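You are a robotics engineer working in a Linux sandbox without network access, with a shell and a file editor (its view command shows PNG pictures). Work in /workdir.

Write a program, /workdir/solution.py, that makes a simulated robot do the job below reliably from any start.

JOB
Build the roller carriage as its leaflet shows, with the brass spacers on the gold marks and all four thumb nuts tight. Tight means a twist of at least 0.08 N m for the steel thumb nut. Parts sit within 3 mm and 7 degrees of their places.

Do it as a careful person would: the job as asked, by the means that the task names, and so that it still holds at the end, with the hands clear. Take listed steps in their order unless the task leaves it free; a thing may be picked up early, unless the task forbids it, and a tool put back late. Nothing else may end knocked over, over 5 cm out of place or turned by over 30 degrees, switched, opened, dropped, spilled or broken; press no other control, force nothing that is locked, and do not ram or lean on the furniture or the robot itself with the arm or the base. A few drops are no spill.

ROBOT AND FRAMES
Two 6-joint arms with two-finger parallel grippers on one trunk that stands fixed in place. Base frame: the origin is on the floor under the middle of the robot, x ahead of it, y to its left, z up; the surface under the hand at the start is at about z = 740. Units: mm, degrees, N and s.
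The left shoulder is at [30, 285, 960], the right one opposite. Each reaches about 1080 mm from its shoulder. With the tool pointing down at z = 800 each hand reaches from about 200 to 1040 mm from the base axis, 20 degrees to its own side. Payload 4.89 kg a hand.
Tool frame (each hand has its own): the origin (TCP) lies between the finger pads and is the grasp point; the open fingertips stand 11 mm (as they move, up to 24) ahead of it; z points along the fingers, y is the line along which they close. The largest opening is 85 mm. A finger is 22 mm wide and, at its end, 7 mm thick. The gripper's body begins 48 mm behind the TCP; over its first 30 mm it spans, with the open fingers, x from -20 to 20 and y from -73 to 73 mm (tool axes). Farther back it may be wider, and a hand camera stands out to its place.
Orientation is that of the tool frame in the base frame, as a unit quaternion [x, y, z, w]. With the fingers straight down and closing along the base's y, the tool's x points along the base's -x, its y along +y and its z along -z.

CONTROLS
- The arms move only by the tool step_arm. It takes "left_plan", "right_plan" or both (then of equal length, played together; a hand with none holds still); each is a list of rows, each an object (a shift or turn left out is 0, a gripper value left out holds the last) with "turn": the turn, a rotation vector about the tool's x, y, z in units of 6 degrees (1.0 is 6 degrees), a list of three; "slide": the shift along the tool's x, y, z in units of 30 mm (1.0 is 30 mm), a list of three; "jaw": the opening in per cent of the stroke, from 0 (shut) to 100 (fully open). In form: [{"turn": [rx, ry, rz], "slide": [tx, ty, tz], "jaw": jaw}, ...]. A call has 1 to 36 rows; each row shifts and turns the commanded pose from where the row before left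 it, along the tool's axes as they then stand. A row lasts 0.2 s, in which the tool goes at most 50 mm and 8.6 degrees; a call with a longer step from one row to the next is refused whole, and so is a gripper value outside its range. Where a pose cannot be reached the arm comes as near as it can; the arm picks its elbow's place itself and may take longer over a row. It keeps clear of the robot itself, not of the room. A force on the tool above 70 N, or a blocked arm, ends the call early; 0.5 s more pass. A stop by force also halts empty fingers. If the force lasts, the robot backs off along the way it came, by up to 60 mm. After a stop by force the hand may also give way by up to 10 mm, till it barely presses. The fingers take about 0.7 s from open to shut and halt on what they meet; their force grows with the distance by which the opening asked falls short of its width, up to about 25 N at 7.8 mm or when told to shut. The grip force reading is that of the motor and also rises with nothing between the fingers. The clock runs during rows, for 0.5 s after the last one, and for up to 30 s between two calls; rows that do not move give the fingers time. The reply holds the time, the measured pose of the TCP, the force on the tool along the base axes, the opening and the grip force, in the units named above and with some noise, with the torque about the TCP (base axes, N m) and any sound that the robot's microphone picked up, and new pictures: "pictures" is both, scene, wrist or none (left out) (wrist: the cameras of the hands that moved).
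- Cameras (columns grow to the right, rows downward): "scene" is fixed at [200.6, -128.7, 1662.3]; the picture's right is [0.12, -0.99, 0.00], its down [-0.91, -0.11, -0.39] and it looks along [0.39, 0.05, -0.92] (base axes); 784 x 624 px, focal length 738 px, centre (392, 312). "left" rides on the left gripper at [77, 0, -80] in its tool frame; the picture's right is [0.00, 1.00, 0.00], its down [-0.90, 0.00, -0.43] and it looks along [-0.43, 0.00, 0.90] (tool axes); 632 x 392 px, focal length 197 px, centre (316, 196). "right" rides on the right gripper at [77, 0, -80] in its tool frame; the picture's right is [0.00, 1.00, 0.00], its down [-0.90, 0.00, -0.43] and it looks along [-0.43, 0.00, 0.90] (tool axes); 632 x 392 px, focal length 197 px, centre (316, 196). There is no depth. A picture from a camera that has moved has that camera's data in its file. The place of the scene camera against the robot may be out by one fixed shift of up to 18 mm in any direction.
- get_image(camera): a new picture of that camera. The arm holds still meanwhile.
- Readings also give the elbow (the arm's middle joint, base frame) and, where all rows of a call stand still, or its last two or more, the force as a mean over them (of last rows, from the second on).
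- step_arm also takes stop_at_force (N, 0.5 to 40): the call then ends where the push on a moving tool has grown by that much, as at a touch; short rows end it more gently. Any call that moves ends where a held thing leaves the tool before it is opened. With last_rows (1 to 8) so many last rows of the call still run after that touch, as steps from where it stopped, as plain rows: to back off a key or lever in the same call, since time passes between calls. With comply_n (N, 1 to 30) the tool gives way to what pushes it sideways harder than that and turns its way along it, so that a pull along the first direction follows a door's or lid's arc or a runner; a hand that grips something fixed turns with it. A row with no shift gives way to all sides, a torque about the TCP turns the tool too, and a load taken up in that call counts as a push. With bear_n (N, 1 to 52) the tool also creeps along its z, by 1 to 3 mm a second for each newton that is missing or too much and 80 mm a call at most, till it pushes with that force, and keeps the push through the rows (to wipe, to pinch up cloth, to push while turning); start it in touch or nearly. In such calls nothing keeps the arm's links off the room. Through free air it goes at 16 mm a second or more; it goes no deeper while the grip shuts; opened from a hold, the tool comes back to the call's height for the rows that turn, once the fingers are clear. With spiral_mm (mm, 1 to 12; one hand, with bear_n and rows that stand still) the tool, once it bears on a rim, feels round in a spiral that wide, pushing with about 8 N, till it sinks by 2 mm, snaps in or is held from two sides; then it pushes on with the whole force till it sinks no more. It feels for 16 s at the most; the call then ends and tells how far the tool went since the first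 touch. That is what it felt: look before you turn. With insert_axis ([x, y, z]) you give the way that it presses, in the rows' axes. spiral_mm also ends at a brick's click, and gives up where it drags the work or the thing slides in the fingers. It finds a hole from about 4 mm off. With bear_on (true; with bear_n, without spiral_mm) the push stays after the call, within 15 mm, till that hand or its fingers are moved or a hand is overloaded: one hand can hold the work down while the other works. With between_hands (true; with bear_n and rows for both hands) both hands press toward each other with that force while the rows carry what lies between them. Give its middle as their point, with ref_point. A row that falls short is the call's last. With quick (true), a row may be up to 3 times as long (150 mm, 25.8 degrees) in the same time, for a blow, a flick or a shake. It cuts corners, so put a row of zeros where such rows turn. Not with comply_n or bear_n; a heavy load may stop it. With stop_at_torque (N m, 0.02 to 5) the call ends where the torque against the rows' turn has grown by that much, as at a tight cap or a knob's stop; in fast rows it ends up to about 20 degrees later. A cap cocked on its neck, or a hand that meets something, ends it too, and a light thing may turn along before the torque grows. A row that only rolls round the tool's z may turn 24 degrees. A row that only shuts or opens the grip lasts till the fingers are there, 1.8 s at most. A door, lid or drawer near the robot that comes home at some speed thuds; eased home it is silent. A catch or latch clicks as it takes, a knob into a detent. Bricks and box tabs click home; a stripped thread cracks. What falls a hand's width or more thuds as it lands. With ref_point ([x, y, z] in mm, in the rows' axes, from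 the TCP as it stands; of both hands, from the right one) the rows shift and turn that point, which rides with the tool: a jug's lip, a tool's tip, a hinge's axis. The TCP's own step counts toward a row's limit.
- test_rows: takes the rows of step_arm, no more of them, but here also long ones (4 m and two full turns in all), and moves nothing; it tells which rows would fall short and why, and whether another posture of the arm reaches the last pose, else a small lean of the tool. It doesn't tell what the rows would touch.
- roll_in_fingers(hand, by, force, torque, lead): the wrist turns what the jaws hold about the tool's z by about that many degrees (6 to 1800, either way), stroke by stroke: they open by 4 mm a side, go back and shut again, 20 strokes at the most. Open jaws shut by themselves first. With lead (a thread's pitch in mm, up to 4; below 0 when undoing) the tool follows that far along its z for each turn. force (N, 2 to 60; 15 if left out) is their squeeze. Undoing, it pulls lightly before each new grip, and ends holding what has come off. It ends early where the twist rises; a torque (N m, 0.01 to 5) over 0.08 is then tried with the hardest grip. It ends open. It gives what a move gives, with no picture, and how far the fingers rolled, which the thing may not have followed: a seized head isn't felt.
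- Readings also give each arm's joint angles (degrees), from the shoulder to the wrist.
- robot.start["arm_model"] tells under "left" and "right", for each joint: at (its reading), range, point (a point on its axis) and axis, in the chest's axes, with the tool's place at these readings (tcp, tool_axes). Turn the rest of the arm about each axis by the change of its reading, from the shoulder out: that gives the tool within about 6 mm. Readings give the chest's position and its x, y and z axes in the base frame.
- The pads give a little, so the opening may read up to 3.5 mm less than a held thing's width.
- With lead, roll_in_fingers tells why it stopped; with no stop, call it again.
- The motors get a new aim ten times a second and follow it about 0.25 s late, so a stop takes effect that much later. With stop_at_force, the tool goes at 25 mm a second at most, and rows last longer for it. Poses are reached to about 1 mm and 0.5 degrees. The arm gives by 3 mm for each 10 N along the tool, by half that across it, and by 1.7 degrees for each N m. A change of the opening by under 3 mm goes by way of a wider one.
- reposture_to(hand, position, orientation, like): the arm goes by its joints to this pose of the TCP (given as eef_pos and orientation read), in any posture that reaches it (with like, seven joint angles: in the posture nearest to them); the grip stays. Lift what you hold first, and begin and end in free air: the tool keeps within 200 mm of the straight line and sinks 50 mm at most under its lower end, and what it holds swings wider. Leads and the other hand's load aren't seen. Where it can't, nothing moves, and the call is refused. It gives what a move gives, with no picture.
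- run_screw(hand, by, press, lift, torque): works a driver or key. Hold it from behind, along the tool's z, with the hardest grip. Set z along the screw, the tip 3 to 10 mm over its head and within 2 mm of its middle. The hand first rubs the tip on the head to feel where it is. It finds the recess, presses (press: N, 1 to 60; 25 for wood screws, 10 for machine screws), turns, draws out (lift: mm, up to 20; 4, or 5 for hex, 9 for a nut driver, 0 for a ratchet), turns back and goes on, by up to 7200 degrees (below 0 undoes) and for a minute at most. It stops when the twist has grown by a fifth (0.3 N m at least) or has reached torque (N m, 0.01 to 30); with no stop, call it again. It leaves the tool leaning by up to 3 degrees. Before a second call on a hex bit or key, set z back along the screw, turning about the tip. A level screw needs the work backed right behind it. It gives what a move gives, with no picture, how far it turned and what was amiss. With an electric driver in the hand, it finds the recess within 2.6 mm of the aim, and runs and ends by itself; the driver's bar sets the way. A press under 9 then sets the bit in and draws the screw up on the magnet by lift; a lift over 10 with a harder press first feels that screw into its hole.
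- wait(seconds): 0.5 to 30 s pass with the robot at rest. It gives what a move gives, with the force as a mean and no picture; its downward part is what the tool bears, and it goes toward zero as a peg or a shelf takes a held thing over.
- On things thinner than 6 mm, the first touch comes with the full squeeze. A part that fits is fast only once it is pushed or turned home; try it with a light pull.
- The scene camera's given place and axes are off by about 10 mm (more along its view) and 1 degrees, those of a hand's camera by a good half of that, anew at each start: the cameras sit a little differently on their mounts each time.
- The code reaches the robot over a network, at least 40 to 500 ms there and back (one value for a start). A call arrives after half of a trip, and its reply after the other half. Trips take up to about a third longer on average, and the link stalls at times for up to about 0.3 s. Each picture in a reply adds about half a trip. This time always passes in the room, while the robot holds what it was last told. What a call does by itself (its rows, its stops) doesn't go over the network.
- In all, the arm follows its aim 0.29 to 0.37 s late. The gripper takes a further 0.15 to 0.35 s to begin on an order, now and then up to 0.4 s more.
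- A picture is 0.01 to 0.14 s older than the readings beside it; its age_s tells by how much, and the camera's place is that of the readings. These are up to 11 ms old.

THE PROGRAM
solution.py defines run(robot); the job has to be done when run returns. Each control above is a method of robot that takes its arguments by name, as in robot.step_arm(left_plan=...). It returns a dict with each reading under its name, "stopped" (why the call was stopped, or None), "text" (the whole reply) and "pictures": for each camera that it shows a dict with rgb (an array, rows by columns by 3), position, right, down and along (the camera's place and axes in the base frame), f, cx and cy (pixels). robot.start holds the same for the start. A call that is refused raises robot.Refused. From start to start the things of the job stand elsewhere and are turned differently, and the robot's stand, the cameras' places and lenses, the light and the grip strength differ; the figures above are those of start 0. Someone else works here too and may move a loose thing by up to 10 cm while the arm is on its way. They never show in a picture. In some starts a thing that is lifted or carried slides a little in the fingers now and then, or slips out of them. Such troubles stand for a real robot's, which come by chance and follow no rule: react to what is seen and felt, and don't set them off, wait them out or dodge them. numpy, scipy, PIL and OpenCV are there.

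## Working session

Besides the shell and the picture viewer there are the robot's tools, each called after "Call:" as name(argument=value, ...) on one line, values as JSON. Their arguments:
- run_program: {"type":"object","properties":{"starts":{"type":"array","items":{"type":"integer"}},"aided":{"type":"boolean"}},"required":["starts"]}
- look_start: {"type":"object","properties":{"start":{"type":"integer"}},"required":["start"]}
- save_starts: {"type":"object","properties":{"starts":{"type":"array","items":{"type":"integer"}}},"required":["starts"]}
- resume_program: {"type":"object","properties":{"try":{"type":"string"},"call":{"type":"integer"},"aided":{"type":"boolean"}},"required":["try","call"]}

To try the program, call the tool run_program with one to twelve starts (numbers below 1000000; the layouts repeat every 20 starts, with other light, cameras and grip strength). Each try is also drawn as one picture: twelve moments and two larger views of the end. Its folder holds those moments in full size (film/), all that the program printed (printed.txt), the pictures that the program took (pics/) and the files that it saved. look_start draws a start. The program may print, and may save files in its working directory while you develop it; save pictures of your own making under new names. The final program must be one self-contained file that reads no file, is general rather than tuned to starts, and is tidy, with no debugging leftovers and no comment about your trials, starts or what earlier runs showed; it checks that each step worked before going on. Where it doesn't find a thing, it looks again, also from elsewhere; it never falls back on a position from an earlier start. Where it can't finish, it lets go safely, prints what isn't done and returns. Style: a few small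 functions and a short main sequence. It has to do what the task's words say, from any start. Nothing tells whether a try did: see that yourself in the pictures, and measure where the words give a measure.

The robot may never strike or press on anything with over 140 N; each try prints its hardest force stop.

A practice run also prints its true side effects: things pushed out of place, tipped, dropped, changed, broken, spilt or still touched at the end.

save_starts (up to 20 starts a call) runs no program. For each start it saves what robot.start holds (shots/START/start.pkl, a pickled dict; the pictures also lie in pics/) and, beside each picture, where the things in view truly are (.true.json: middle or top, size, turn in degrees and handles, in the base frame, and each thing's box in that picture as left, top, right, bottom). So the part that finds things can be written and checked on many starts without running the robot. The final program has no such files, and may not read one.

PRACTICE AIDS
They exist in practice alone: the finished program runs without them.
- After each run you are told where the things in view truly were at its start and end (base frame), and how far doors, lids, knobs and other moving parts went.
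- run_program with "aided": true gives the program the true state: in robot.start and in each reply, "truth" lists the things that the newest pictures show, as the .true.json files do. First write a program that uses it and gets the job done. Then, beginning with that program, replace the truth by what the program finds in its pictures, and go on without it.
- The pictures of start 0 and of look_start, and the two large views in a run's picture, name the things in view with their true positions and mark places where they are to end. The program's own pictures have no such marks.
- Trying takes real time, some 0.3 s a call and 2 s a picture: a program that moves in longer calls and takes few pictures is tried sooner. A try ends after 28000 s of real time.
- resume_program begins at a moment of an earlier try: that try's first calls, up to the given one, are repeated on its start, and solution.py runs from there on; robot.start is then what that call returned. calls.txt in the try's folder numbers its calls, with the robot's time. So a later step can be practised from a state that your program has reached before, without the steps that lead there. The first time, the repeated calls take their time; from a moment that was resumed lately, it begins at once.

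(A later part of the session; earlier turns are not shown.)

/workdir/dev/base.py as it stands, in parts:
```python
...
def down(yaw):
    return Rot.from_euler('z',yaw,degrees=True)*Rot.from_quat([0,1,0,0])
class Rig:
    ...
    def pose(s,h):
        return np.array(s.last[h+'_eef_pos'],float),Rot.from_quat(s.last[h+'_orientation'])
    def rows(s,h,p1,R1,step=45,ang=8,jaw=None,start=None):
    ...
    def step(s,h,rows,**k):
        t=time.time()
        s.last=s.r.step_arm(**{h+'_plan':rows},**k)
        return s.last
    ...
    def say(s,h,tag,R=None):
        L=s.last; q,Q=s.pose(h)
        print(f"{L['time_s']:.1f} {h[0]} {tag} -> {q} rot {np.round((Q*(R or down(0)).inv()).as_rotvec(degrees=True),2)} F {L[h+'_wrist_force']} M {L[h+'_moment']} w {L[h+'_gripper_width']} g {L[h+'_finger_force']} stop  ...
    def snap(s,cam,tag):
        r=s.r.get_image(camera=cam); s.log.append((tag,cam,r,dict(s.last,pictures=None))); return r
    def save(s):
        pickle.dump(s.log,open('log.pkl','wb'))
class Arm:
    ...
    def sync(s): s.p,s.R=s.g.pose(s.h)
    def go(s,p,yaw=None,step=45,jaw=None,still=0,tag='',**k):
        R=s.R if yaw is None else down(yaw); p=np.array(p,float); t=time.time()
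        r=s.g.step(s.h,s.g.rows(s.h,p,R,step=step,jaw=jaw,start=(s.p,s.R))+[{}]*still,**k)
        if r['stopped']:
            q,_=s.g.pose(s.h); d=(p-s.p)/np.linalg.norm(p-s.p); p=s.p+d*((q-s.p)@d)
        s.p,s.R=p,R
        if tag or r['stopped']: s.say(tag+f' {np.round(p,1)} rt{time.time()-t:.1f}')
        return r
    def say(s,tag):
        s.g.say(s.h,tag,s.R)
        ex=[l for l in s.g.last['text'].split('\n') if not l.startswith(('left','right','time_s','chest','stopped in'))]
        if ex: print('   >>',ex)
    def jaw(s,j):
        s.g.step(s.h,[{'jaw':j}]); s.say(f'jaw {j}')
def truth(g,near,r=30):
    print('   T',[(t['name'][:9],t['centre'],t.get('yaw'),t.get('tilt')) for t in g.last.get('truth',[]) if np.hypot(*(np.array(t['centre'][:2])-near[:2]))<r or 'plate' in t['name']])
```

View /workdir/runs/005_start0/film.png

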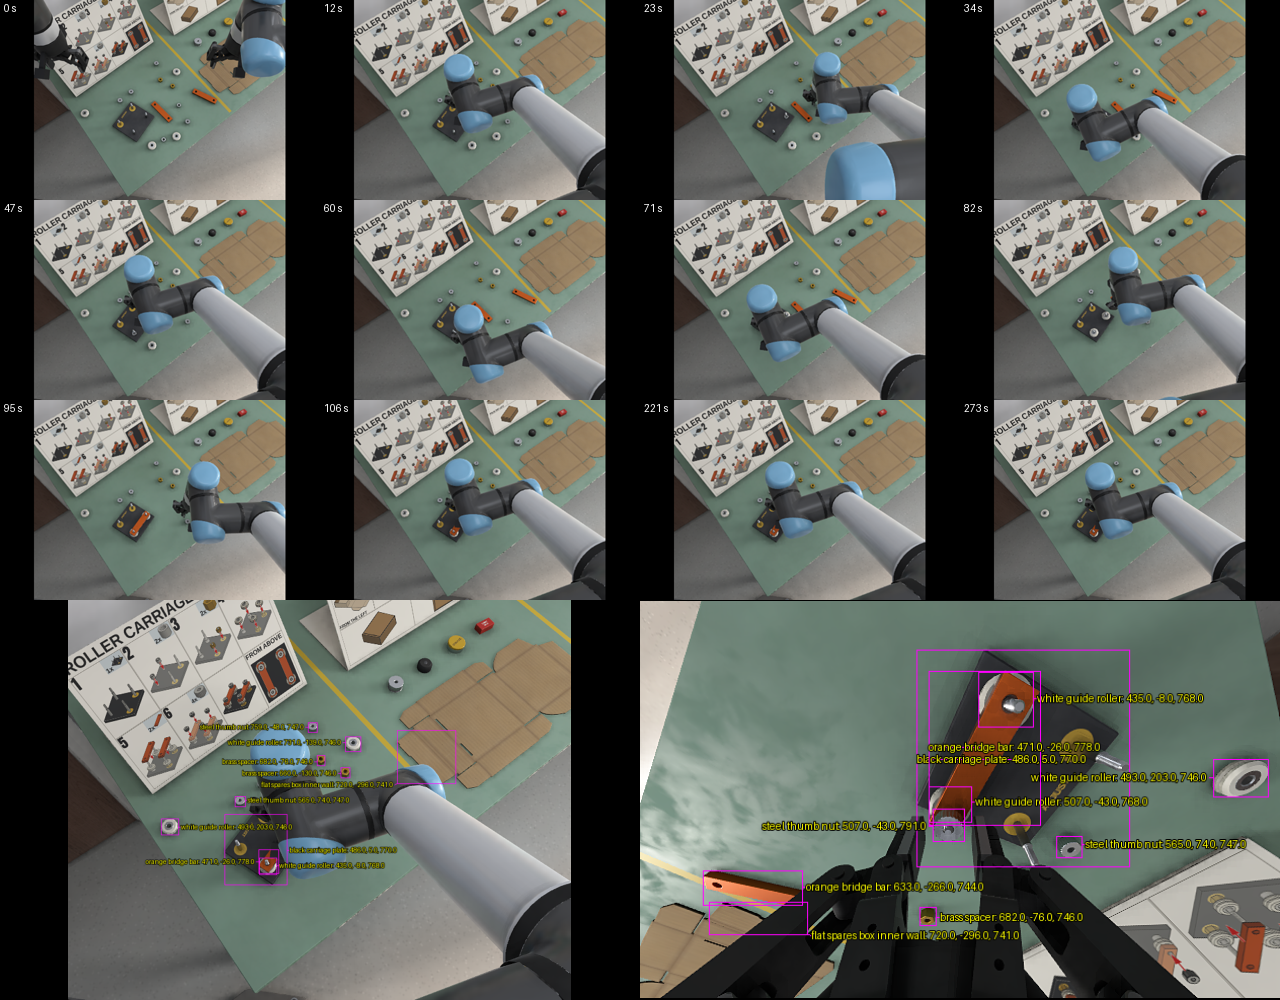

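```bash
cd /workdir; tail -14 runs/005_start0/calls.txt; python3 -c "
import pickle,cv2,numpy as np
L=pickle.load(open('runs/005_start0/log.pkl','rb'))
print([(i,l[0]) for i,l in enumerate(L)])
z=lambda im,s:cv2.resize(im,None,fx=s,fy=s,interpolation=cv2.INTER_CUBIC)
ims=[z(L[i][2]['pictures']['right']['rgb'][110:310,204:404],2.2) for i in (0,1,8,9,16,17,20,21,22,23,25,19)]
cv2.imwrite('v/a.png',np.vstack([np.hstack(ims[i:i+4]) for i in (0,4,8)])[...,::-1])
"
```

```text
75 99.7 s step_arm
76 99.8 s get_image
77 101.1 s step_arm
78 102.9 s step_arm
79 103.0 s get_image
80 104.3 s step_arm
81 106.3 s step_arm
82 106.4 s get_image
83 157.7 s roll_in_fingers
84 157.9 s get_image
85 220.7 s roll_in_fingers
86 220.9 s get_image
87 272.8 s roll_in_fingers
88 272.9 s get_image
[(0, 'grip'), (1, 'over'), (2, 'in'), (3, 'left'), (4, 'grip'), (5, 'over'), (6, 'in'), (7, 'left'), (8, 'grip'), (9, 'over'), (10, 'in'), (11, 'left'), (12, 'grip'), (13, 'over'), (14, 'in'), (15, 'left'), (16, 'grip'), (17, 'over'), (18, 'in'), (19, 'left'), (20, 'grip'), (21, 'over'), (22, 'in'), (23, 'roll'), (24, 'roll'), (25, 'roll')]
```

View /workdir/v/a.png

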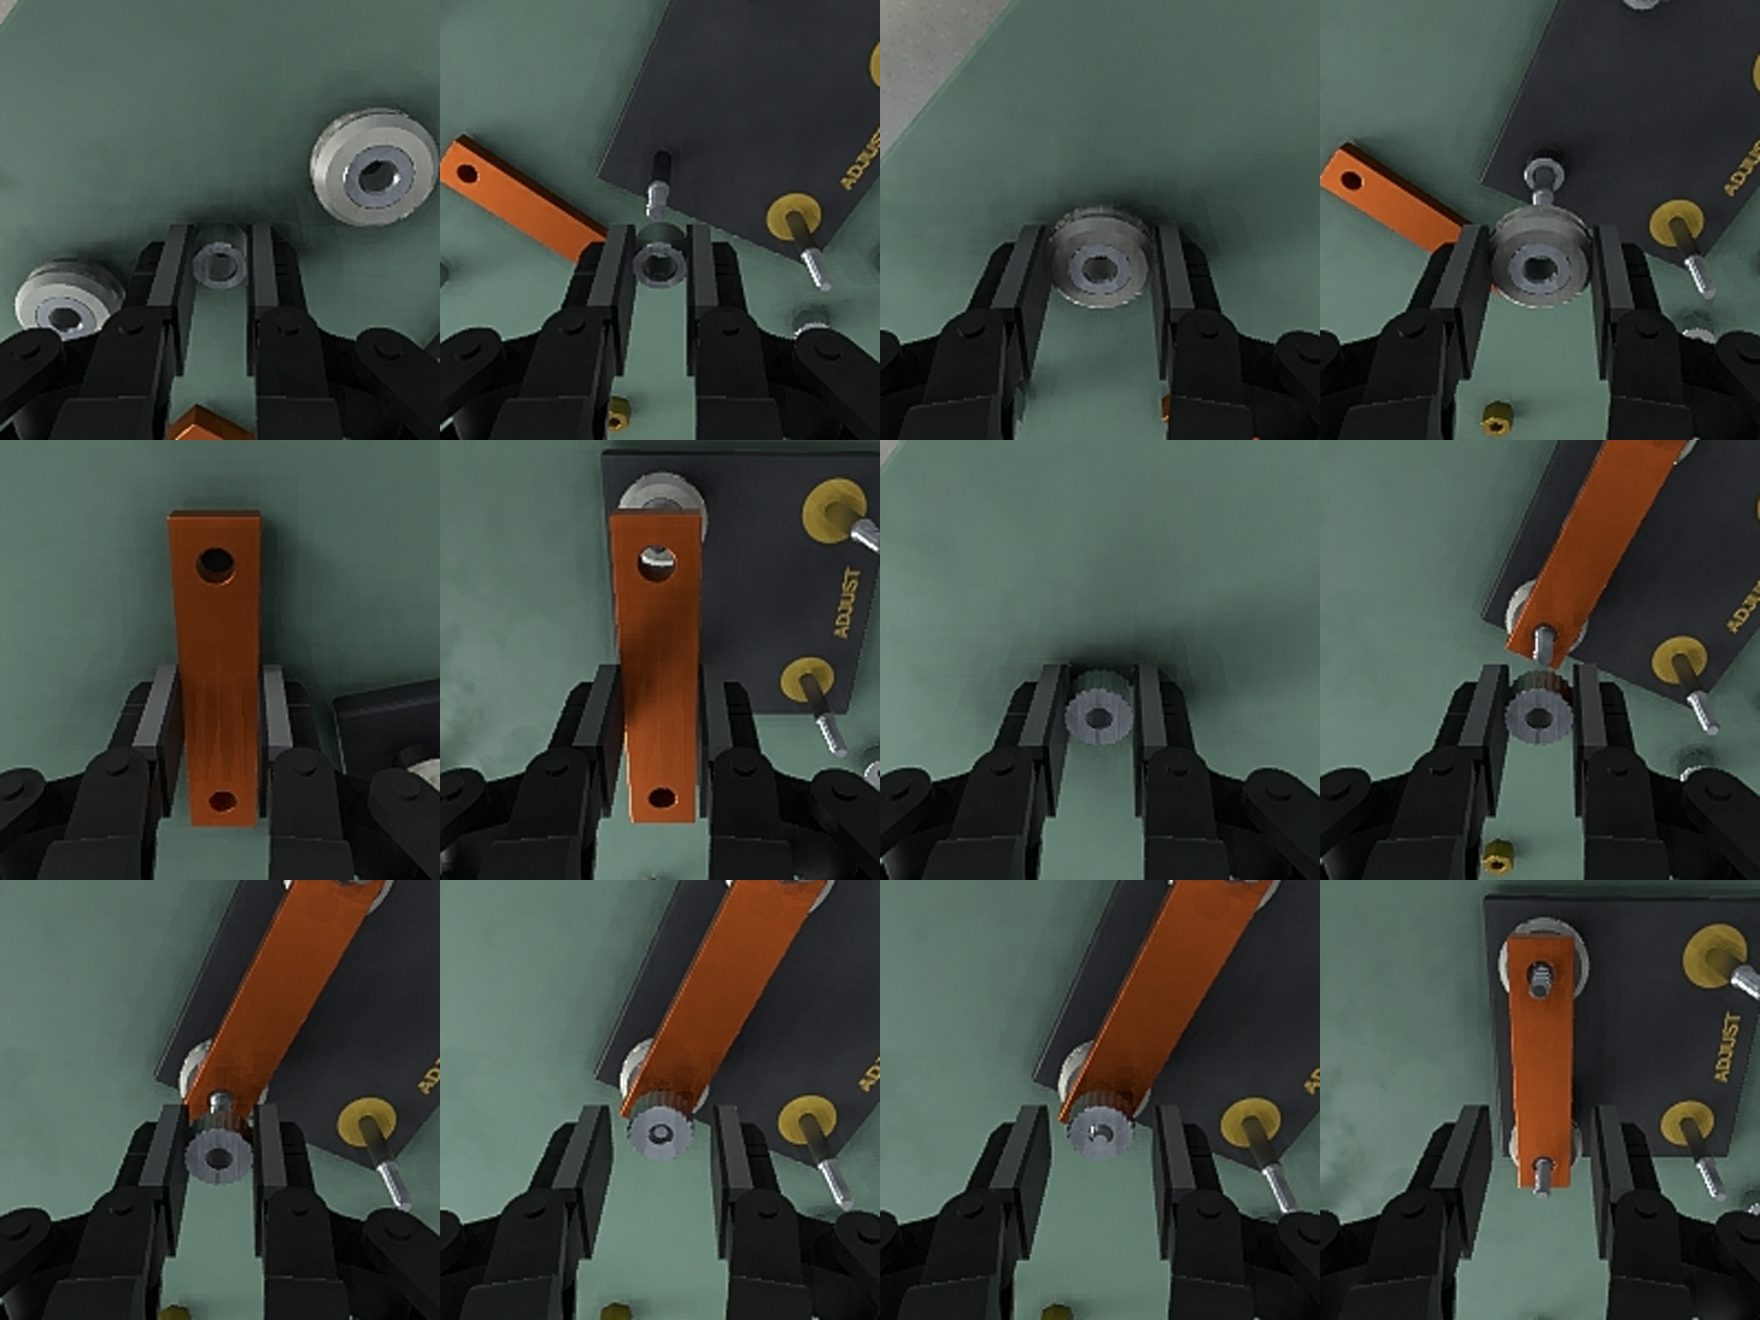

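```bash
cd /workdir; cat dev/base.py > solution.py; cat >> solution.py <<'E'
def run(robot):
    g=Rig(robot); h='right'; a=Arm(g,h); a.p=np.array([508,-42.8,830]); a.R=down(0)
    s=np.array([507.6,-42.8])
    def shot(tag):
        r=g.snap(h,tag); g.last['truth']=r['truth']; truth(g,s,12)
    def feel():
        g.last=robot.wait(seconds=1); a.say('feel')
    def roll(by,lead=0,rate=24,**k):
        n=int(np.ceil(abs(by)/rate)); t=time.time(); j0=g.last[h+'_joint angles'][6]
        g.step(h,[{'turn':[0,0,by/n/6],'slide':[0,0,lead*by/360/n/30]}]*n,**k)
        print(f"{g.last['time_s']:.1f} roll {by} rt {time.time()-t:.1f} did {g.last[h+'_joint angles'][6]-j0:.0f}",[g.last[h+k] for k in ('_eef_pos','_wrist_force','_moment','_gripper_width')],g.last['stopped'],[l for l in g.last['text'].split('\n') if not l.startswith(('left','right','time_s','chest','stopped in'))])
    try:
        a.go([*s,812],step=1,stop_at_force=8,tag='in'); feel()
        if a.p[2]>820:
            g.step(h,[{}]*5,bear_n=6,spiral_mm=2); a.say('spiral'); print(g.last['text']); a.p=g.pose(h)[0]; feel()
        shot('in')
        for i in range(9):
            g.step(h,[{'jaw':33}])
            roll(-(g.last[h+'_joint angles'][6]+155))
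            g.step(h,[{'jaw':17}])
            try: roll(310,1,stop_at_torque=.08)
            except robot.Refused as e:
                print(e); roll(310,0,stop_at_torque=.08)
            if g.last['stopped']: 
                feel(); feel()
                if i>=5: break
            if i%2: shot('s')
        shot('s')
        t=time.time(); g.last=robot.roll_in_fingers(hand=h,by=360,lead=1.0,torque=0.14); a.say(f'roll rt{time.time()-t:.1f}'); shot('roll')
        roll(-(g.last[h+'_joint angles'][6]))
        a.jaw(0)
        for i in range(10):
            roll(2); feel()
        shot('end')
    finally:
        g.save()
E
```

```text
(no output)
```

Call:
resume_program(try="005_start0", call=80, aided=true)

```text
start 0: the program ran to its end; ended at 242 s after 59 calls; force stops 0; side effects: rc nut3 is still touched; picture: runs/006_start0/film.png
truly, at the start (base frame, mm): black carriage plate middle [487.0, 5.0, 770.0], turned 64.0 degrees; round spacer middle [577.0, -165.0, 746.0], turned -1.0 degrees; white guide roller middle [401.0, -81.0, 746.0], turned 119.0 degrees; round spacer middle [429.0, -122.0, 746.0], turned -29.0 degrees; white guide roller middle [493.0, 203.0, 746.0], turned 46.0 degrees; brass spacer middle [660.0, -130.0, 746.0], turned -65.0 degrees; white guide roller middle [448.0, -169.0, 746.0], turned -48.0 degrees; brass spacer middle [682.0, -76.0, 746.0], turned -21.0 degrees; white guide roller middle [731.0, -139.0, 746.0], turned 89.0 degrees; orange bridge bar middle [542.0, -99.0, 744.0], turned 141.0 degrees; orange bridge bar middle [633.0, -266.0, 744.0], turned -22.0 degrees; steel thumb nut middle [759.0, -48.0, 747.0], turned -65.0 degrees; steel thumb nut middle [609.0, 37.0, 747.0], turned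 -168.0 degrees; steel thumb nut middle [565.0, 74.0, 747.0], turned -83.0 degrees; steel thumb nut middle [512.0, -206.0, 747.0], turned -30.0 degrees; flat spares box inner wall middle [720.0, -296.0, 741.0], turned to 0.0 degrees (shut 90.0, open 0.0)
truly, at the end (base frame, mm): black carriage plate middle [486.0, 5.0, 770.0], turned 64.0 degrees; round spacer middle [435.0, -8.0, 756.0], turned 1.0 degrees; white guide roller middle [435.0, -8.0, 768.0], turned 126.0 degrees; round spacer middle [507.0, -43.0, 756.0], turned -37.0 degrees; white guide roller middle [493.0, 203.0, 746.0], turned 46.0 degrees; brass spacer middle [660.0, -130.0, 746.0], turned -65.0 degrees; white guide roller middle [507.0, -43.0, 768.0], turned -50.0 degrees; brass spacer middle [682.0, -76.0, 746.0], turned -21.0 degrees; white guide roller middle [731.0, -139.0, 746.0], turned 89.0 degrees; orange bridge bar middle [471.0, -25.0, 778.0], turned 63.0 degrees; orange bridge bar middle [633.0, -266.0, 744.0], turned -22.0 degrees; steel thumb nut middle [759.0, -48.0, 747.0], turned -65.0 degrees; steel thumb nut middle [609.0, 37.0, 747.0], turned -168.0 degrees; steel thumb nut middle [565.0, 74.0, 747.0], turned -83.0 degrees; steel thumb nut middle [507.0, -43.0, 790.0], turned -30.0 degrees; flat spares box inner wall middle [720.0, -296.0, 741.0], turned to 0.0 degrees (shut 90.0, open 0.0)
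truly, parts that move: flat spares box inner wall turns from 90 (shut) to 0 (open) degrees: 0 at the start, 0 to 0 on the way, 0 at the end
.4 stop None
216.2 roll 2 rt 3.9 did 2 [[506.8, -42.9, 807.1], [0.5, -0.3, -0.7], [0.02, 0.02, 0.08], 19.6] None []
217.8 r feel -> [506.8 -42.9 807.1] rot [-0.12 -0.12 24.96] F [0.3, 0.7, 0.4] M [-0.03, -0.01, -0.01] w 19.6 g 24.7 stop None
218.8 roll 2 rt 4.2 did 2 [[506.8, -42.9, 807.1], [0.1, 0.0, -0.3], [-0.03, -0.02, 0.09], 19.6] None []
220.5 r feel -> [506.8 -42.9 807.1] rot [-0.12 -0.23 22.84] F [-0.4, -0.3, -0.4] M [0.01, -0.02, 0.04] w 19.6 g 25.0 stop None
221.5 roll 2 rt 5.1 did 2 [[506.7, -42.9, 807.1], [-0.4, 0.9, 0.1], [-0.01, 0.02, 0.07], 19.1] None []
223.1 r feel -> [506.7 -42.9 807.1] rot [ 0.   -0.12 21.09] F [0.1, 0.6, 0.4] M [0.06, 0.07, -0.04] w 19.1 g 24.8 stop None
224.1 roll 2 rt 5.1 did 2 [[506.7, -42.9, 807.1], [-0.9, -1.0, -0.2], [-0.03, -0.02, 0.14], 19.1] None []
225.8 r feel -> [506.7 -42.9 807.1] rot [-0.12 -0.23 19.23] F [0.1, 0.0, -0.2] M [-0.02, -0.02, 0.08] w 19.1 g 24.7 stop None
226.8 roll 2 rt 5.0 did 2 [[506.7, -42.8, 807.1], [1.2, -2.4, 0.8], [0.01, -0.01, 0.15], 19.1] None []
228.4 r feel -> [506.7 -42.8 807.1] rot [-0.11 -0.11 17.25] F [0.3, -3.2, -0.8] M [0.05, 0.05, 0.12] w 19.1 g 24.8 stop None
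229.4 roll 2 rt 5.4 did 2 [[506.7, -42.8, 807.1], [0.4, -0.6, -0.4], [-0.04, -0.01, 0.13], 19.1] None []
231.1 r feel -> [506.7 -42.8 807.1] rot [-0.23 -0.11 15.06] F [-0.4, -0.3, -0.2] M [-0.01, 0.0, 0.11] w 19.1 g 24.9 stop None
232.1 roll 2 rt 4.7 did 2 [[506.7, -42.8, 807.1], [0.7, 0.7, -0.4], [0.0, -0.01, 0.19], 19.1] None []
233.7 r feel -> [506.7 -42.8 807.1] rot [-0.23 -0.11 13.33] F [0.3, 0.3, 1.0] M [0.0, -0.02, 0.13] w 19.1 g 25.1 stop None
234.7 roll 2 rt 4.0 did 2 [[506.7, -42.8, 807.1], [-0.5, 0.7, -0.3], [0.01, 0.02, 0.22], 19.6] None []
236.3 r feel -> [506.7 -42.8 807.1] rot [-0.11 -0.11 11.25] F [0.4, -0.3, -0.4] M [0.09, -0.02, 0.14] w 19.6 g 24.5 stop None
237.3 roll 2 rt 5.2 did 2 [[506.7, -42.8, 807.1], [0.9, -0.3, 0.8], [-0.02, -0.03, 0.25], 19.6] None []
239.0 r feel -> [506.7 -42.8 807. ] rot [-0.23 -0.11  9.29] F [-0.8, 0.1, 0.7] M [-0.02, -0.02, 0.13] w 19.6 g 25.1 stop None
240.0 roll 2 rt 3.9 did 2 [[506.7, -42.8, 807.0], [0.1, -0.4, 0.8], [-0.01, -0.01, 0.21], 19.6] None []
241.6 r feel -> [506.7 -42.8 807. ] rot [-0.23  0.    7.34] F [0.2, -0.1, -0.5] M [-0.03, 0.03, 0.17] w 19.6 g 24.7 stop None
   T [('black car', [486.0, 5.0, 770.0], 64.0, 0), ('round spa', [507.0, -43.0, 756.0], -37.0, 0), ('white gui', [507.0, -43.0, 768.0], -50.0, 0), ('steel thu', [507.0, -43.0, 790.0], -30.0, 0)]
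```

```bash
cd /workdir; sed 's/the force on the tool changed.*//' $(ls -d runs/* | tail -1)/printed.txt | cut -c1-300 | head -70
```

```text
107.3 r in [507.9 -42.8 823.9] rt6.2 -> [507.8 -42.2 823.9] rot [-0.11  0.    0.  ] F [-0.3, -1.2, 1.1] M [0.03, 0.0, 0.0] w 19.8 g 24.7 stop stopped in row 12 (right hand): 
109.0 r feel -> [507.9 -42.2 824. ] rot [-0.11  0.    0.  ] F [-1.2, 0.8, 0.7] M [0.01, 0.0, 0.03] w 19.8 g 24.8 stop None
112.7 r spiral -> [507.5 -42.9 813.9] rot [-0.11 -0.11  0.  ] F [0.1, -0.7, 1.0] M [0.0, -0.04, 0.04] w 19.8 g 24.7 stop stopped in row 5 (right hand): it sank and bears again, or is held from two sides; the commanded pose is now the measured one
   >> ['the right tool went since the first touch: [-0.3, -0.7, -9.9]']
time_s: 112.7
left_eef_pos: [449.2, 450.7, 1098.7]
left_orientation: [0.0, 1.0, 0.0, 0.0]
left_wrist_force: [-1.3, -0.4, -0.2]
left_mean force: [-0.11, -0.1, 0.13]
left_moment: [-0.01, 0.0, -0.02]
left_gripper_width: 85.1
left_finger_force: 0.0
left_joint angles: [-24.6, -17.0, 0.0, 110.7, 93.7, 90.0, -24.6]
left_elbow: [-49.6, 363.1, 1367.9]
right_eef_pos: [507.5, -42.9, 813.9]
right_orientation: [0.0, 1.0, -0.001, 0.001]
right_wrist_force: [0.1, -0.7, 1.0]
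right_mean force: [-1.15, -1.42, 3.63]
right_moment: [0.0, -0.04, 0.04]
right_gripper_width: 19.8
right_finger_force: 24.7
right_joint angles: [26.9, 27.5, 0.0, 108.3, 135.8, 90.1, 27.0]
right_elbow: [232.9, -324.5, 1334.2]
right joints allow a turn about the tool's z of: [140.0, -200.0]
the right tool went since the first touch: [-0.3, -0.7, -9.9]
chest position: [-0.1, -0.0, 959.9]
chest axes: [[1.0, 0.0, 0.0], [0.0, 1.0, 0.0], [0.0, 0.0, 1.0]]
stopped in row 5 (right hand): it sank and bears again, or is held from two sides; the commanded pose is now the measured one
114.3 r feel -> [507.5 -42.9 813.9] rot [-0.11  0.   -0.11] F [0.7, -0.3, -0.2] M [0.01, -0.02, -0.04] w 19.8 g 24.9 stop None
   T [('black car', [487.0, 5.0, 770.0], 64.0, 0), ('round spa', [508.0, -43.0, 756.0], -35.0, 0), ('white gui', [508.0, -43.0, 768.0], -47.0, 0), ('steel thu', [508.0, -43.0, 796.0], -30.0, 0)]
118.4 roll -182.0 rt 1.3 did -182 [[507.9, -42.9, 814.0], [-0.1, 0.3, -0.2], [0.03, 0.03, 0.01], 27.6] None []
123.2 roll 310 rt 12.6 did 310 [[508.0, -43.0, 813.1], [-0.4, -0.3, 1.9], [0.01, 0.0, 0.05], 19.8] None []
128.0 roll -309.7 rt 1.9 did -309 [[507.1, -42.9, 813.2], [-0.6, -0.1, -0.9], [0.02, 0.01, -0.02], 27.9] None []
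132.8 roll 310 rt 12.6 did 310 [[506.9, -44.0, 812.1], [-1.0, -1.7, 1.8], [-0.03, 0.08, 0.03], 19.6] None []
   T [('black car', [486.0, 5.0, 770.0], 64.0, 0), ('round spa', [508.0, -44.0, 756.0], -36.0, 0), ('white gui', [508.0, -43.0, 768.0], -48.0, 0), ('steel thu', [508.0, -43.0, 795.0], 69.0, 0)]
138.3 roll -310.2 rt 2.0 did -310 [[507.4, -43.1, 811.5], [0.5, 0.8, 0.6], [-0.01, -0.01, 0.02], 27.7] None []
143.1 roll 310 rt 11.2 did 310 [[507.3, -43.2, 810.4], [-1.0, -0.1, 2.0], [-0.01, 0.05, 0.01], 19.6] None []
147.9 roll -310.4 rt 1.6 did -311 [[507.3, -42.1, 810.8], [-0.5, 0.2, 0.0], [0.0, 0.01, -0.02], 27.6] None []
152.7 roll 310 rt 10.3 did 310 [[507.6, -43.0, 809.7], [0.2, -0.3, 2.8], [-0.03, 0.01, 0.01], 20.2] None []
   T [('black car', [486.0, 5.0, 770.0], 64.0, 0), ('round spa', [508.0, -43.0, 756.0], -36.0, 0), ('white gui', [508.0, -43.0, 768.0], -48.0, 0), ('steel thu', [508.0, -43.0, 793.0], 171.0, 0)]
157.7 roll -309.7 rt 1.8 did -310 [[507.9, -42.9, 808.5], [0.2, 0.5, -0.6], [-0.02, -0.01, -0.02], 28.0] None []
162.5 roll 310 rt 12.7 did 310 [[507.7, -42.7, 807.5], [0.6, -1.5, 0.3], [0.05, -0.02, 0.02], 19.5] None []
167.3 roll -310.3 rt 2.2 did -310 [[507.2, -42.6, 807.1], [-0.2, 0.2, -0.5], [-0.02, -0.04, -0.01], 27.3] None []
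173.2 roll 310 rt 31.1 did 310 [[507.4, -42.9, 807.0], [0.1, 0.8, 0.7], [0.05, 0.06, -0.02], 19.0] stopped in row 13 (right hand): the torque grew by the amount asked; the commanded pose is now the measured one []
174.8 r feel -> [507.4 -42.9 807. ] rot [  -0.28   -0.14 -128.05] F [0.1, 0.5, -0.1] M [0.05, 0.05, -0.01] w 19.0 g 11.5 stop None
176.5 r feel -> [507.4 -42.9 807. ] rot [  -0.28   -0.14 -128.05] F [-0.3, 0.4, 0.5] M [0.02, 0.07, 0.01] w 19.0 g 12.2 stop None
   T [('black car', [486.0, 5.0, 770.0], 64.0, 0), ('round spa', [508.0, -43.0, 756.0], -36.0, 0), ('white gui', [508.0, -43.0, 768.0], -48.0, 0), ('steel thu', [508.0, -43.0, 791.0], -85.0, 0)]
212.4 r roll rt99.9 -> [506.8 -42.8 807. ] rot [  0.    -0.11 -10.55] F [-0.5, 0.9, 0.2] M [-0.01, 0.03, 0.0] w 29.3 g 0.1 stop the twist at the wrist rose to the torque asked for
   >> ['fingers rolled: 278.0', 'strokes: 4', 'stopped: the twist at the wrist rose to the torque asked for']
   T [('black car', [486.0, 5.0, 770.0], 64.0, 0), ('round spa', [507.0, -43.0, 756.0], -37.0, 0), ('white gui', [507.0, -43.0, 768.0], -50.0, 0), ('steel thu', [507.0, -43.0, 790.0], -26.0, 0)]
213.8 roll -37.6 rt 1.1 did -38 [[506.7, -42.8, 807.0], [0.2, 0.9, 0.6], [0.0, 0.03, -0.02], 29.3] None []
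215.2 r jaw 0 -> [506.8 -42.9 807.1] rot [ 0.   -0.12 27.07] F [0.3, -0.7, 0.5] M [-0.02, -0.02, 0.0] w 19.6 g 24.4 stop None
216.2 roll 2 rt 3.9 did 2 [[506.8, -42.9, 807.1], [0.5, -0.3, -0.7], [0.02, 0.02, 0.08], 19.6] None []
217.8 r feel -> [506.8 -42.9 807.1] rot [-0.12 -0.12 24.96] F [0.3, 0.7, 0.4] M [-0.03, -0.01, -0.01] w 19.6 g 24.7 stop None
218.8 roll 2 rt 4.2 did 2 [[506.8, -42.9, 807.1], [0.1, 0.0, -0.3], [-0.03, -0.02, 0.09], 19.6] None []
220.5 r feel -> [506.8 -42.9 807.1] rot [-0.12 -0.23 22.84] F [-0.4, -0.3, -0.4] M [0.01, -0.02, 0.04] w 19.6 g 25.0 stop None
221.5 roll 2 rt 5.1 did 2 [[506.7, -42.9, 807.1], [-0.4, 0.9, 0.1], [-0.01, 0.02, 0.07], 19.1] None []
223.1 r feel -> [506.7 -42.9 807.1] rot [ 0.   -0.12 21.09] F [0.1, 0.6, 0.4] M [0.06, 0.07, -0.04] w 19.1 g 24.8 stop None
224.1 roll 2 rt 5.1 did 2 [[506.7, -42.9, 807.1], [-0.9, -1.0, -0.2], [-0.03, -0.02, 0.14], 19.1] None []
225.8 r feel -> [506.7 -42.9 807.1] rot [-0.12 -0.23 19.23] F [0.1, 0.0, -0.2] M [-0.02, -0.02, 0.08] w 19.1 g 24.7 stop None
226.8 roll 2 rt 5.0 did 2 [[506.7, -42.8, 807.1], [1.2, -2.4, 0.8], [0.01, -0.01, 0.15], 19.1] None []
228.4 r feel -> [506.7 -42.8 807.1] rot [-0.11 -0.11 17.25] F [0.3, -3.2, -0.8] M [0.05, 0.05, 0.12] w 19.1 g 24.8 stop None
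229.4 roll 2 rt 5.4 did 2 [[506.7, -42.8, 807.1], [0.4, -0.6, -0.4], [-0.04, -0.01, 0.13], 19.1] None []
231.1 r feel -> [506.7 -42.8 807.1] rot [-0.23 -0.11 15.06] F [-0.4, -0.3, -0.2] M [-0.01, 0.0, 0.11] w 19.1 g 24.9 stop None
232.1 roll 2 rt 4.7 did 2 [[506.7, -42.8, 807.1], [0.7, 0.7, -0.4], [0.0, -0.01, 0.19], 19.1] None []
233.7 r feel -> [506.7 -42.8 807.1] rot [-0.23 -0.11 13.33] F [0.3, 0.3, 1.0] M [0.0, -0.02, 0.13] w 19.1 g 25.1 stop None
234.7 roll 2 rt 4.0 did 2 [[506.7, -42.8, 807.1], [-0.5, 0.7, -0.3], [0.01, 0.02, 0.22], 19.6] None []
236.3 r feel -> [506.7 -42.8 807.1] rot [-0.11 -0.11 11.25] F [0.4, -0.3, -0.4] M [0.09, -0.02, 0.14] w 19.6 g 24.5 stop None
237.3 roll 2 rt 5.2 did 2 [[506.7, -42.8, 807.1], [0.9, -0.3, 0.8], [-0.02, -0.03, 0.25], 19.6] None []
239.0 r feel -> [506.7 -42.8 807. ] rot [-0.23 -0.11  9.29] F [-0.8, 0.1, 0.7] M [-0.02, -0.02, 0.13] w 19.6 g 25.1 stop None
```

```bash
cd /workdir; python3 - <<'E'
s=open('solution.py').read()
i=s.index("    try:\n        a.go")
s=s[:i]+'''    try:
        a.go([*s,812],step=1,stop_at_force=4,tag='in')
        g.step(h,[{}]*1,bear_n=6,spiral_mm=2); a.say('spiral')
        g.step(h,[{'jaw':33},{'slide':[0,0,-.1]}])
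        for i in range(9):
            roll(-(g.last[h+'_joint angles'][6]+150))
            g.step(h,[{'jaw':19}])
            roll(300,1,stop_at_torque=.08)
            if g.last['stopped']: 
                feel()
                if i>=6: break
            g.step(h,[{'jaw':33}])
        shot('s')
        g.step(h,[{'jaw':33}])
        roll(-(g.last[h+'_joint angles'][6]))
        for tq in (.12,.18):
            a.jaw(0); roll(72,0,rate=3,stop_at_torque=tq); shot('t'); a.jaw(33)
        a.jaw(0)
        for i in range(6): roll(-3,0); shot('u')
        a.jaw(33)
        for tq in (.2,.3,.5):
            a.jaw(0); roll(60,0,rate=3,stop_at_torque=tq); shot('t'); a.jaw(33)
    finally:
        g.save()
'''
open('solution.py','w').write(s)
E
```

```text
(no output)
```

Call:
resume_program(try="005_start0", call=80, aided=true)

```text
start 0: the program ran to its end; ended at 243 s after 76 calls; force stops 0; side effects: none; picture: runs/007_start0/film.png
truly, at the start (base frame, mm): black carriage plate middle [487.0, 5.0, 770.0], turned 64.0 degrees; round spacer middle [577.0, -165.0, 746.0], turned -1.0 degrees; white guide roller middle [401.0, -81.0, 746.0], turned 119.0 degrees; round spacer middle [429.0, -122.0, 746.0], turned -29.0 degrees; white guide roller middle [493.0, 203.0, 746.0], turned 46.0 degrees; brass spacer middle [660.0, -130.0, 746.0], turned -65.0 degrees; white guide roller middle [448.0, -169.0, 746.0], turned -48.0 degrees; brass spacer middle [682.0, -76.0, 746.0], turned -21.0 degrees; white guide roller middle [731.0, -139.0, 746.0], turned 89.0 degrees; orange bridge bar middle [542.0, -99.0, 744.0], turned 141.0 degrees; orange bridge bar middle [633.0, -266.0, 744.0], turned -22.0 degrees; steel thumb nut middle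 [759.0, -48.0, 747.0], turned -65.0 degrees; steel thumb nut middle [609.0, 37.0, 747.0], turned -168.0 degrees; steel thumb nut middle [565.0, 74.0, 747.0], turned -83.0 degrees; steel thumb nut middle [512.0, -206.0, 747.0], turned -30.0 degrees; flat spares box inner wall middle [720.0, -296.0, 741.0], turned to 0.0 degrees (shut 90.0, open 0.0)
truly, at the end (base frame, mm): black carriage plate middle [486.0, 5.0, 770.0], turned 64.0 degrees; white guide roller middle [436.0, -8.0, 768.0], turned 126.0 degrees; white guide roller middle [493.0, 203.0, 746.0], turned 46.0 degrees; brass spacer middle [660.0, -130.0, 746.0], turned -65.0 degrees; white guide roller middle [508.0, -43.0, 768.0], turned -48.0 degrees; brass spacer middle [682.0, -76.0, 746.0], turned -21.0 degrees; white guide roller middle [731.0, -139.0, 746.0], turned 89.0 degrees; orange bridge bar middle [472.0, -26.0, 778.0], turned 64.0 degrees; orange bridge bar middle [633.0, -266.0, 744.0], turned -22.0 degrees; steel thumb nut middle [759.0, -48.0, 747.0], turned -65.0 degrees; steel thumb nut middle [609.0, 37.0, 747.0], turned -168.0 degrees; steel thumb nut middle [565.0, 74.0, 747.0], turned -83.0 degrees; steel thumb nut middle [508.0, -43.0, 790.0], turned -30.0 degrees; flat spares box inner wall middle [720.0, -296.0, 741.0], turned to 0.0 degrees (shut 90.0, open 0.0); door lever middle [679.0, 695.0, 1021.0], turned to -0.0 degrees (shut 0.0, open 40.0); roller carriage leaflet middle [780.0, 191.0, 873.0], turned -41.0 degrees
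truly, parts that move: flat spares box inner wall turns from 90 (shut) to 0 (open) degrees: 0 at the start, 0 to 0 on the way, 0 at the end; door lever turns from 0 (shut) to 40 (open) degrees: -0 at the start, -0 to -0 on the way, -0 at the end
car', [486.0, 5.0, 770.0], 64.0, 0), ('white gui', [508.0, -43.0, 768.0], -48.0, 0), ('steel thu', [508.0, -43.0, 790.0], -21.0, 0)]
219.2 roll -3 rt 4.7 did -3 [[507.4, -42.8, 807.1], [-0.2, 0.5, -0.4], [0.0, -0.07, -0.15], 19.2] None []
   T [('black car', [486.0, 5.0, 770.0], 64.0, 0), ('white gui', [508.0, -43.0, 768.0], -48.0, 0), ('steel thu', [508.0, -43.0, 790.0], -18.0, 0)]
220.4 roll -3 rt 4.7 did -3 [[507.5, -42.8, 807.1], [0.0, -0.4, 3.6], [-0.03, -0.02, -0.1], 19.2] None []
   T [('black car', [486.0, 5.0, 770.0], 64.0, 0), ('white gui', [508.0, -43.0, 768.0], -48.0, 0), ('steel thu', [508.0, -43.0, 790.0], -15.0, 0)]
221.8 r jaw 33 -> [507.5 -42.8 806.6] rot [-0.35  0.   30.96] F [-0.4, 0.2, 2.0] M [0.0, 0.0, -0.03] w 28.4 g 0.0 stop None
223.2 r jaw 0 -> [507.5 -42.8 806.9] rot [-0.35  0.   30.96] F [0.3, 0.4, 0.8] M [0.03, 0.02, 0.0] w 19.2 g 24.5 stop None
226.8 roll 60 rt 41.5 did 19 [[507.5, -42.7, 806.9], [0.4, 0.8, 0.3], [0.02, 0.01, -0.09], 19.5] stopped in row 9 (right hand): the torque grew by the amount asked; the commanded pose is now the measured one []
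   T [('black car', [486.0, 5.0, 770.0], 64.0, 0), ('white gui', [508.0, -43.0, 768.0], -48.0, 0), ('steel thu', [508.0, -43.0, 790.0], -30.0, 0)]
228.4 r jaw 33 -> [507.5 -42.7 806.9] rot [-0.11  0.23 12.52] F [-0.1, 1.2, -0.5] M [0.0, 0.01, 0.04] w 28.5 g 0.0 stop None
229.8 r jaw 0 -> [507.5 -42.7 807. ] rot [-0.11  0.11 12.52] F [0.4, -0.3, -0.5] M [-0.02, -0.04, 0.01] w 19.4 g 25.0 stop None
233.3 roll 60 rt 27.7 did 31 [[507.4, -42.6, 807.0], [-0.8, 1.0, -0.5], [0.03, 0.02, -0.17], 19.6] stopped in row 12 (right hand): the torque grew by the amount asked; the commanded pose is now the measured one []
   T [('black car', [486.0, 5.0, 770.0], 64.0, 0), ('white gui', [508.0, -43.0, 768.0], -48.0, 0), ('steel thu', [508.0, -43.0, 790.0], -28.0, 0)]
234.9 r jaw 33 -> [507.4 -42.6 807. ] rot [ -0.12   0.23 -18.06] F [1.6, -0.1, -0.1] M [-0.03, -0.01, 0.02] w 28.6 g 0.1 stop None
236.3 r jaw 0 -> [507.4 -42.6 807.1] rot [ -0.12   0.23 -18.06] F [-0.2, -0.2, -0.7] M [0.03, 0.05, 0.02] w 19.8 g 25.2 stop None
241.1 roll 60 rt 17.6 did 60 [[507.8, -42.6, 807.0], [0.0, 1.0, 0.5], [-0.01, 0.0, 0.18], 19.8] None []
   T [('black car', [486.0, 5.0, 770.0], 64.0, 0), ('white gui', [508.0, -43.0, 768.0], -48.0, 0), ('steel thu', [508.0, -43.0, 790.0], -30.0, 0)]
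242.7 r jaw 33 -> [507.8 -42.6 807. ] rot [ -0.12   0.12 -78.55] F [1.1, 0.3, -0.5] M [-0.01, 0.01, -0.01] w 28.5 g 0.1 stop None
```

```bash
cd /workdir; sed "s/the force on the tool changed.*//; s/('round.*('steel/(steel/; s/; the commanded.*//" $(ls -d runs/* | tail -1)/printed.txt | grep -v ' jaw ' | cut -c1-220 | head -70
```

```text
107.0 r in [507.9 -42.8 824. ] rt6.3 -> [507.9 -42.3 824. ] rot [-0.23  0.    0.  ] F [0.4, -0.7, 0.4] M [-0.02, -0.01, 0.04] w 19.8 g 24.3 stop stopped in row 10 (right hand): 
110.8 r spiral -> [507.3 -43.  813.9] rot [-0.11 -0.11  0.  ] F [0.5, 0.0, 1.3] M [0.01, -0.05, -0.02] w 19.8 g 25.2 stop stopped in row 1 (right hand): it sank and bears again, or is held from two sides
   >> ['the right tool went since the first touch: [-0.3, -0.6, -10.0]']
114.8 roll -177.0 rt 1.4 did -177 [[508.0, -43.7, 816.8], [-0.3, -0.8, 0.2], [0.03, -0.01, -0.03], 27.3] None []
119.6 roll 300 rt 14.2 did 300 [[507.9, -43.2, 815.9], [-0.1, 2.4, 3.1], [0.09, 0.04, 0.0], 20.2] None []
124.4 roll -299.7 rt 2.6 did -299 [[507.2, -43.2, 816.1], [-0.4, -1.0, 0.7], [0.02, -0.02, -0.02], 28.5] None []
129.1 roll 300 rt 16.0 did 300 [[508.1, -43.0, 815.0], [1.0, 2.5, 2.0], [0.04, -0.02, 0.04], 19.3] None []
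133.8 roll -300.1 rt 2.3 did -300 [[507.6, -42.9, 814.7], [-1.5, -0.2, -0.1], [0.01, -0.03, 0.0], 28.3] None []
138.7 roll 300 rt 15.7 did 300 [[507.7, -43.0, 813.7], [0.2, -0.6, 2.2], [0.01, 0.0, 0.02], 19.3] None []
143.9 roll -300.5 rt 2.4 did -301 [[507.4, -43.1, 813.8], [-0.6, -0.2, -0.4], [0.0, 0.0, -0.04], 27.9] None []
148.7 roll 300 rt 17.1 did 301 [[507.5, -43.0, 812.6], [-0.3, 1.0, 2.6], [-0.02, -0.01, 0.02], 19.1] None []
153.5 roll -300.1 rt 2.5 did -300 [[507.8, -42.8, 811.6], [1.0, 0.9, 0.0], [0.0, -0.03, -0.01], 28.1] None []
158.3 roll 300 rt 17.8 did 300 [[507.7, -43.0, 810.8], [0.3, 0.3, -0.5], [-0.02, 0.01, 0.0], 19.3] None []
163.1 roll -299.8 rt 2.5 did -300 [[507.8, -43.0, 810.0], [0.2, -0.3, 0.3], [0.0, -0.02, 0.0], 28.3] None []
168.1 roll 300 rt 19.6 did 300 [[507.7, -42.9, 809.4], [-0.1, -0.2, 0.4], [-0.01, 0.02, 0.04], 19.4] None []
172.8 roll -300.1 rt 2.5 did -300 [[507.6, -42.8, 808.9], [0.4, 0.2, -0.2], [-0.01, -0.02, 0.03], 28.0] None []
177.7 roll 300 rt 16.1 did 300 [[507.8, -42.9, 808.2], [0.2, 0.2, 2.7], [-0.01, -0.01, 0.03], 19.5] None []
182.5 roll -300.3 rt 2.3 did -300 [[506.6, -43.2, 808.1], [-0.1, 0.2, 0.2], [0.0, 0.01, -0.01], 28.0] None []
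188.9 roll 300 rt 28.3 did 300 [[507.9, -42.7, 806.9], [0.8, 1.1, 1.4], [0.0, 0.03, 0.05], 19.2] None []
193.7 roll -299.9 rt 3.4 did -300 [[507.5, -42.7, 806.5], [0.0, -1.5, 0.0], [0.0, -0.01, 0.0], 27.9] None []
196.3 roll 300 rt 9.0 did 5 [[507.4, -42.7, 806.9], [-0.3, 0.2, 0.2], [-0.01, -0.01, -0.02], 19.9] stopped in row 2 (right hand): the torque grew by the amount asked
197.9 r feel -> [507.4 -42.8 806.9] rot [-3.5000e-01  1.7000e-01  1.7312e+02] F [1.0, 0.1, -0.4] M [0.02, 0.02, 0.03] w 19.9 g 7.6 stop None
   T [('black car', [486.0, 5.0, 770.0], 64.0, 0), ('white gui', [508.0, -43.0, 768.0], -48.0, 0), ('steel thu', [508.0, -43.0, 790.0], -18.0, 0)]
201.7 roll 146.1 rt 2.7 did 146 [[507.3, -42.7, 806.9], [0.5, -0.5, 0.0], [0.02, 0.01, 0.0], 27.8] None []
204.3 roll 72 rt 5.3 did 3 [[507.4, -42.8, 807.1], [0.7, -0.6, -0.7], [0.05, 0.05, -0.11], 19.2] stopped in row 3 (right hand): the torque grew by the amount asked
   T [('black car', [486.0, 5.0, 770.0], 64.0, 0), ('white gui', [508.0, -43.0, 768.0], -48.0, 0), ('steel thu', [508.0, -43.0, 790.0], -21.0, 0)]
210.3 roll 72 rt 11.6 did 12 [[507.4, -42.8, 807.1], [0.0, 1.0, 0.0], [0.03, 0.02, -0.12], 19.2] stopped in row 5 (right hand): the torque grew by the amount asked
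   T [('black car', [486.0, 5.0, 770.0], 64.0, 0), ('white gui', [508.0, -43.0, 768.0], -48.0, 0), ('steel thu', [508.0, -43.0, 790.0], -30.0, 0)]
214.3 roll -3 rt 4.4 did -3 [[507.4, -42.8, 807.1], [0.2, 1.5, 0.5], [-0.03, 0.0, -0.17], 19.2] None []
   T [('black car', [486.0, 5.0, 770.0], 64.0, 0), ('white gui', [508.0, -43.0, 768.0], -48.0, 0), ('steel thu', [508.0, -43.0, 790.0], -29.0, 0)]
215.5 roll -3 rt 5.7 did -3 [[507.4, -42.8, 807.1], [0.4, -0.2, 0.3], [-0.01, 0.01, -0.12], 19.2] None []
   T [('black car', [486.0, 5.0, 770.0], 64.0, 0), ('white gui', [508.0, -43.0, 768.0], -48.0, 0), ('steel thu', [508.0, -43.0, 790.0], -26.0, 0)]
216.8 roll -3 rt 4.8 did -3 [[507.4, -42.8, 807.1], [-0.3, 0.4, 0.4], [-0.02, 0.0, -0.14], 19.2] None []
   T [('black car', [486.0, 5.0, 770.0], 64.0, 0), ('white gui', [508.0, -43.0, 768.0], -48.0, 0), ('steel thu', [508.0, -43.0, 790.0], -24.0, 0)]
218.0 roll -3 rt 5.1 did -3 [[507.4, -42.8, 807.1], [-1.1, 0.2, -0.1], [-0.01, -0.03, -0.15], 19.2] None []
   T [('black car', [486.0, 5.0, 770.0], 64.0, 0), ('white gui', [508.0, -43.0, 768.0], -48.0, 0), ('steel thu', [508.0, -43.0, 790.0], -21.0, 0)]
219.2 roll -3 rt 4.7 did -3 [[507.4, -42.8, 807.1], [-0.2, 0.5, -0.4], [0.0, -0.07, -0.15], 19.2] None []
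   T [('black car', [486.0, 5.0, 770.0], 64.0, 0), ('white gui', [508.0, -43.0, 768.0], -48.0, 0), ('steel thu', [508.0, -43.0, 790.0], -18.0, 0)]
220.4 roll -3 rt 4.7 did -3 [[507.5, -42.8, 807.1], [0.0, -0.4, 3.6], [-0.03, -0.02, -0.1], 19.2] None []
   T [('black car', [486.0, 5.0, 770.0], 64.0, 0), ('white gui', [508.0, -43.0, 768.0], -48.0, 0), ('steel thu', [508.0, -43.0, 790.0], -15.0, 0)]
226.8 roll 60 rt 41.5 did 19 [[507.5, -42.7, 806.9], [0.4, 0.8, 0.3], [0.02, 0.01, -0.09], 19.5] stopped in row 9 (right hand): the torque grew by the amount asked
   T [('black car', [486.0, 5.0, 770.0], 64.0, 0), ('white gui', [508.0, -43.0, 768.0], -48.0, 0), ('steel thu', [508.0, -43.0, 790.0], -30.0, 0)]
233.3 roll 60 rt 27.7 did 31 [[507.4, -42.6, 807.0], [-0.8, 1.0, -0.5], [0.03, 0.02, -0.17], 19.6] stopped in row 12 (right hand): the torque grew by the amount asked
   T [('black car', [486.0, 5.0, 770.0], 64.0, 0), ('white gui', [508.0, -43.0, 768.0], -48.0, 0), ('steel thu', [508.0, -43.0, 790.0], -28.0, 0)]
241.1 roll 60 rt 17.6 did 60 [[507.8, -42.6, 807.0], [0.0, 1.0, 0.5], [-0.01, 0.0, 0.18], 19.8] None []
   T [('black car', [486.0, 5.0, 770.0], 64.0, 0), ('white gui', [508.0, -43.0, 768.0], -48.0, 0), ('steel thu', [508.0, -43.0, 790.0], -30.0, 0)]
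```

```bash
cd /workdir; cat dev/base.py > solution.py; cat >> solution.py <<'E'
def run(robot):
    g=Rig(robot); h='right'; a=Arm(g,h); l=Arm(g,'left'); t0=time.time()
    T={}
    def note(tr):
        for t in tr: T[(t['name'],tuple(t['centre']))]=t
    note(robot.start['truth'])
    l.go([*l.p[:2],1100]); a.go([*a.p[:2],1100]); l.go([340,420,1100],tag='park'); print(g.last['left_joint angles'],g.last['left_elbow'])
    def look(tag,p,yaw=0,lean=0,side=0,jaw=None):
        R=down(yaw)*Rot.from_euler('yx',[-lean,side],degrees=True); p=np.array(p,float)
        r=g.step(h,g.rows(h,p,R,start=(a.p,a.R),jaw=jaw)+[{}],pictures='wrist'); a.p,a.R=p,R
        if r['stopped'] or np.linalg.norm(g.pose(h)[0]-p)>4: a.say(f'{tag} {p}'); a.sync()
        g.log.append((tag,r)); note(r['truth'])
    try:
        look('over',[430,0,1100],jaw=0); look('over',[600,0,1100],lean=20)
        P=[t for t in T.values() if 'plate' in t['name']][0]; c=np.r_[P['centre'][:2],750]
        a.go([*c[:2],1100],0)
        for yaw,lean,side,t in [(0,0,0,(55,0,190)),(-50,0,0,(57,60,110)),(-100,0,0,(57,0,85)),(-30,0,15,(57,0,110)),(20,18,0,(57,0,120)),(70,0,-15,(57,0,110)),(140,0,0,(57,0,85)),(80,0,0,(57,-60,110))]:
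            R=down(yaw)*Rot.from_euler('yx',[-lean,side],degrees=True)
            look('cal',c-R.apply(t),yaw,lean,side)
        parts=[t for t in T.values() if any(k in t['name'] for k in ('spacer','guide','thumb','bridge'))]
        X=np.array([t['centre'][:2] for t in parts]); done=[]
        for x in X[np.argsort(np.arctan2(*(X-X.mean(0)).T))]:
            x=x*.75+X.mean(0)*.25
            if all(np.hypot(*(x-d))>120 for d in done) and np.hypot(*(x-[60,-420]))<880: look('survey',[*x,900],20); done.append(x)
        for t in sorted(parts,key=lambda t:np.arctan2(*(t['centre'][:2]-X.mean(0)))):
            x=np.array(t['centre'][:2])
            if np.hypot(*(x-[60,-420]))>900: continue
            yaw=20 if 'bar' not in t['name'] else (t['yaw']+90-20+90)%180-90+20
            w=min(t['size'][:2])
            if np.hypot(*(x-c[:2]))>135 and 'guide' not in t['name']:
                a.go([*x,834],yaw,jaw=(w+16)/.85); look('close',[*x,790],yaw); a.go([*x,834])
            else: look('above',[*x,834],yaw,jaw=(w+16)/.85)
    finally:
        g.log.append(('truth',list(T.values()))); g.save(); print('rt',time.time()-t0)
E
```

```text
(no output)
```

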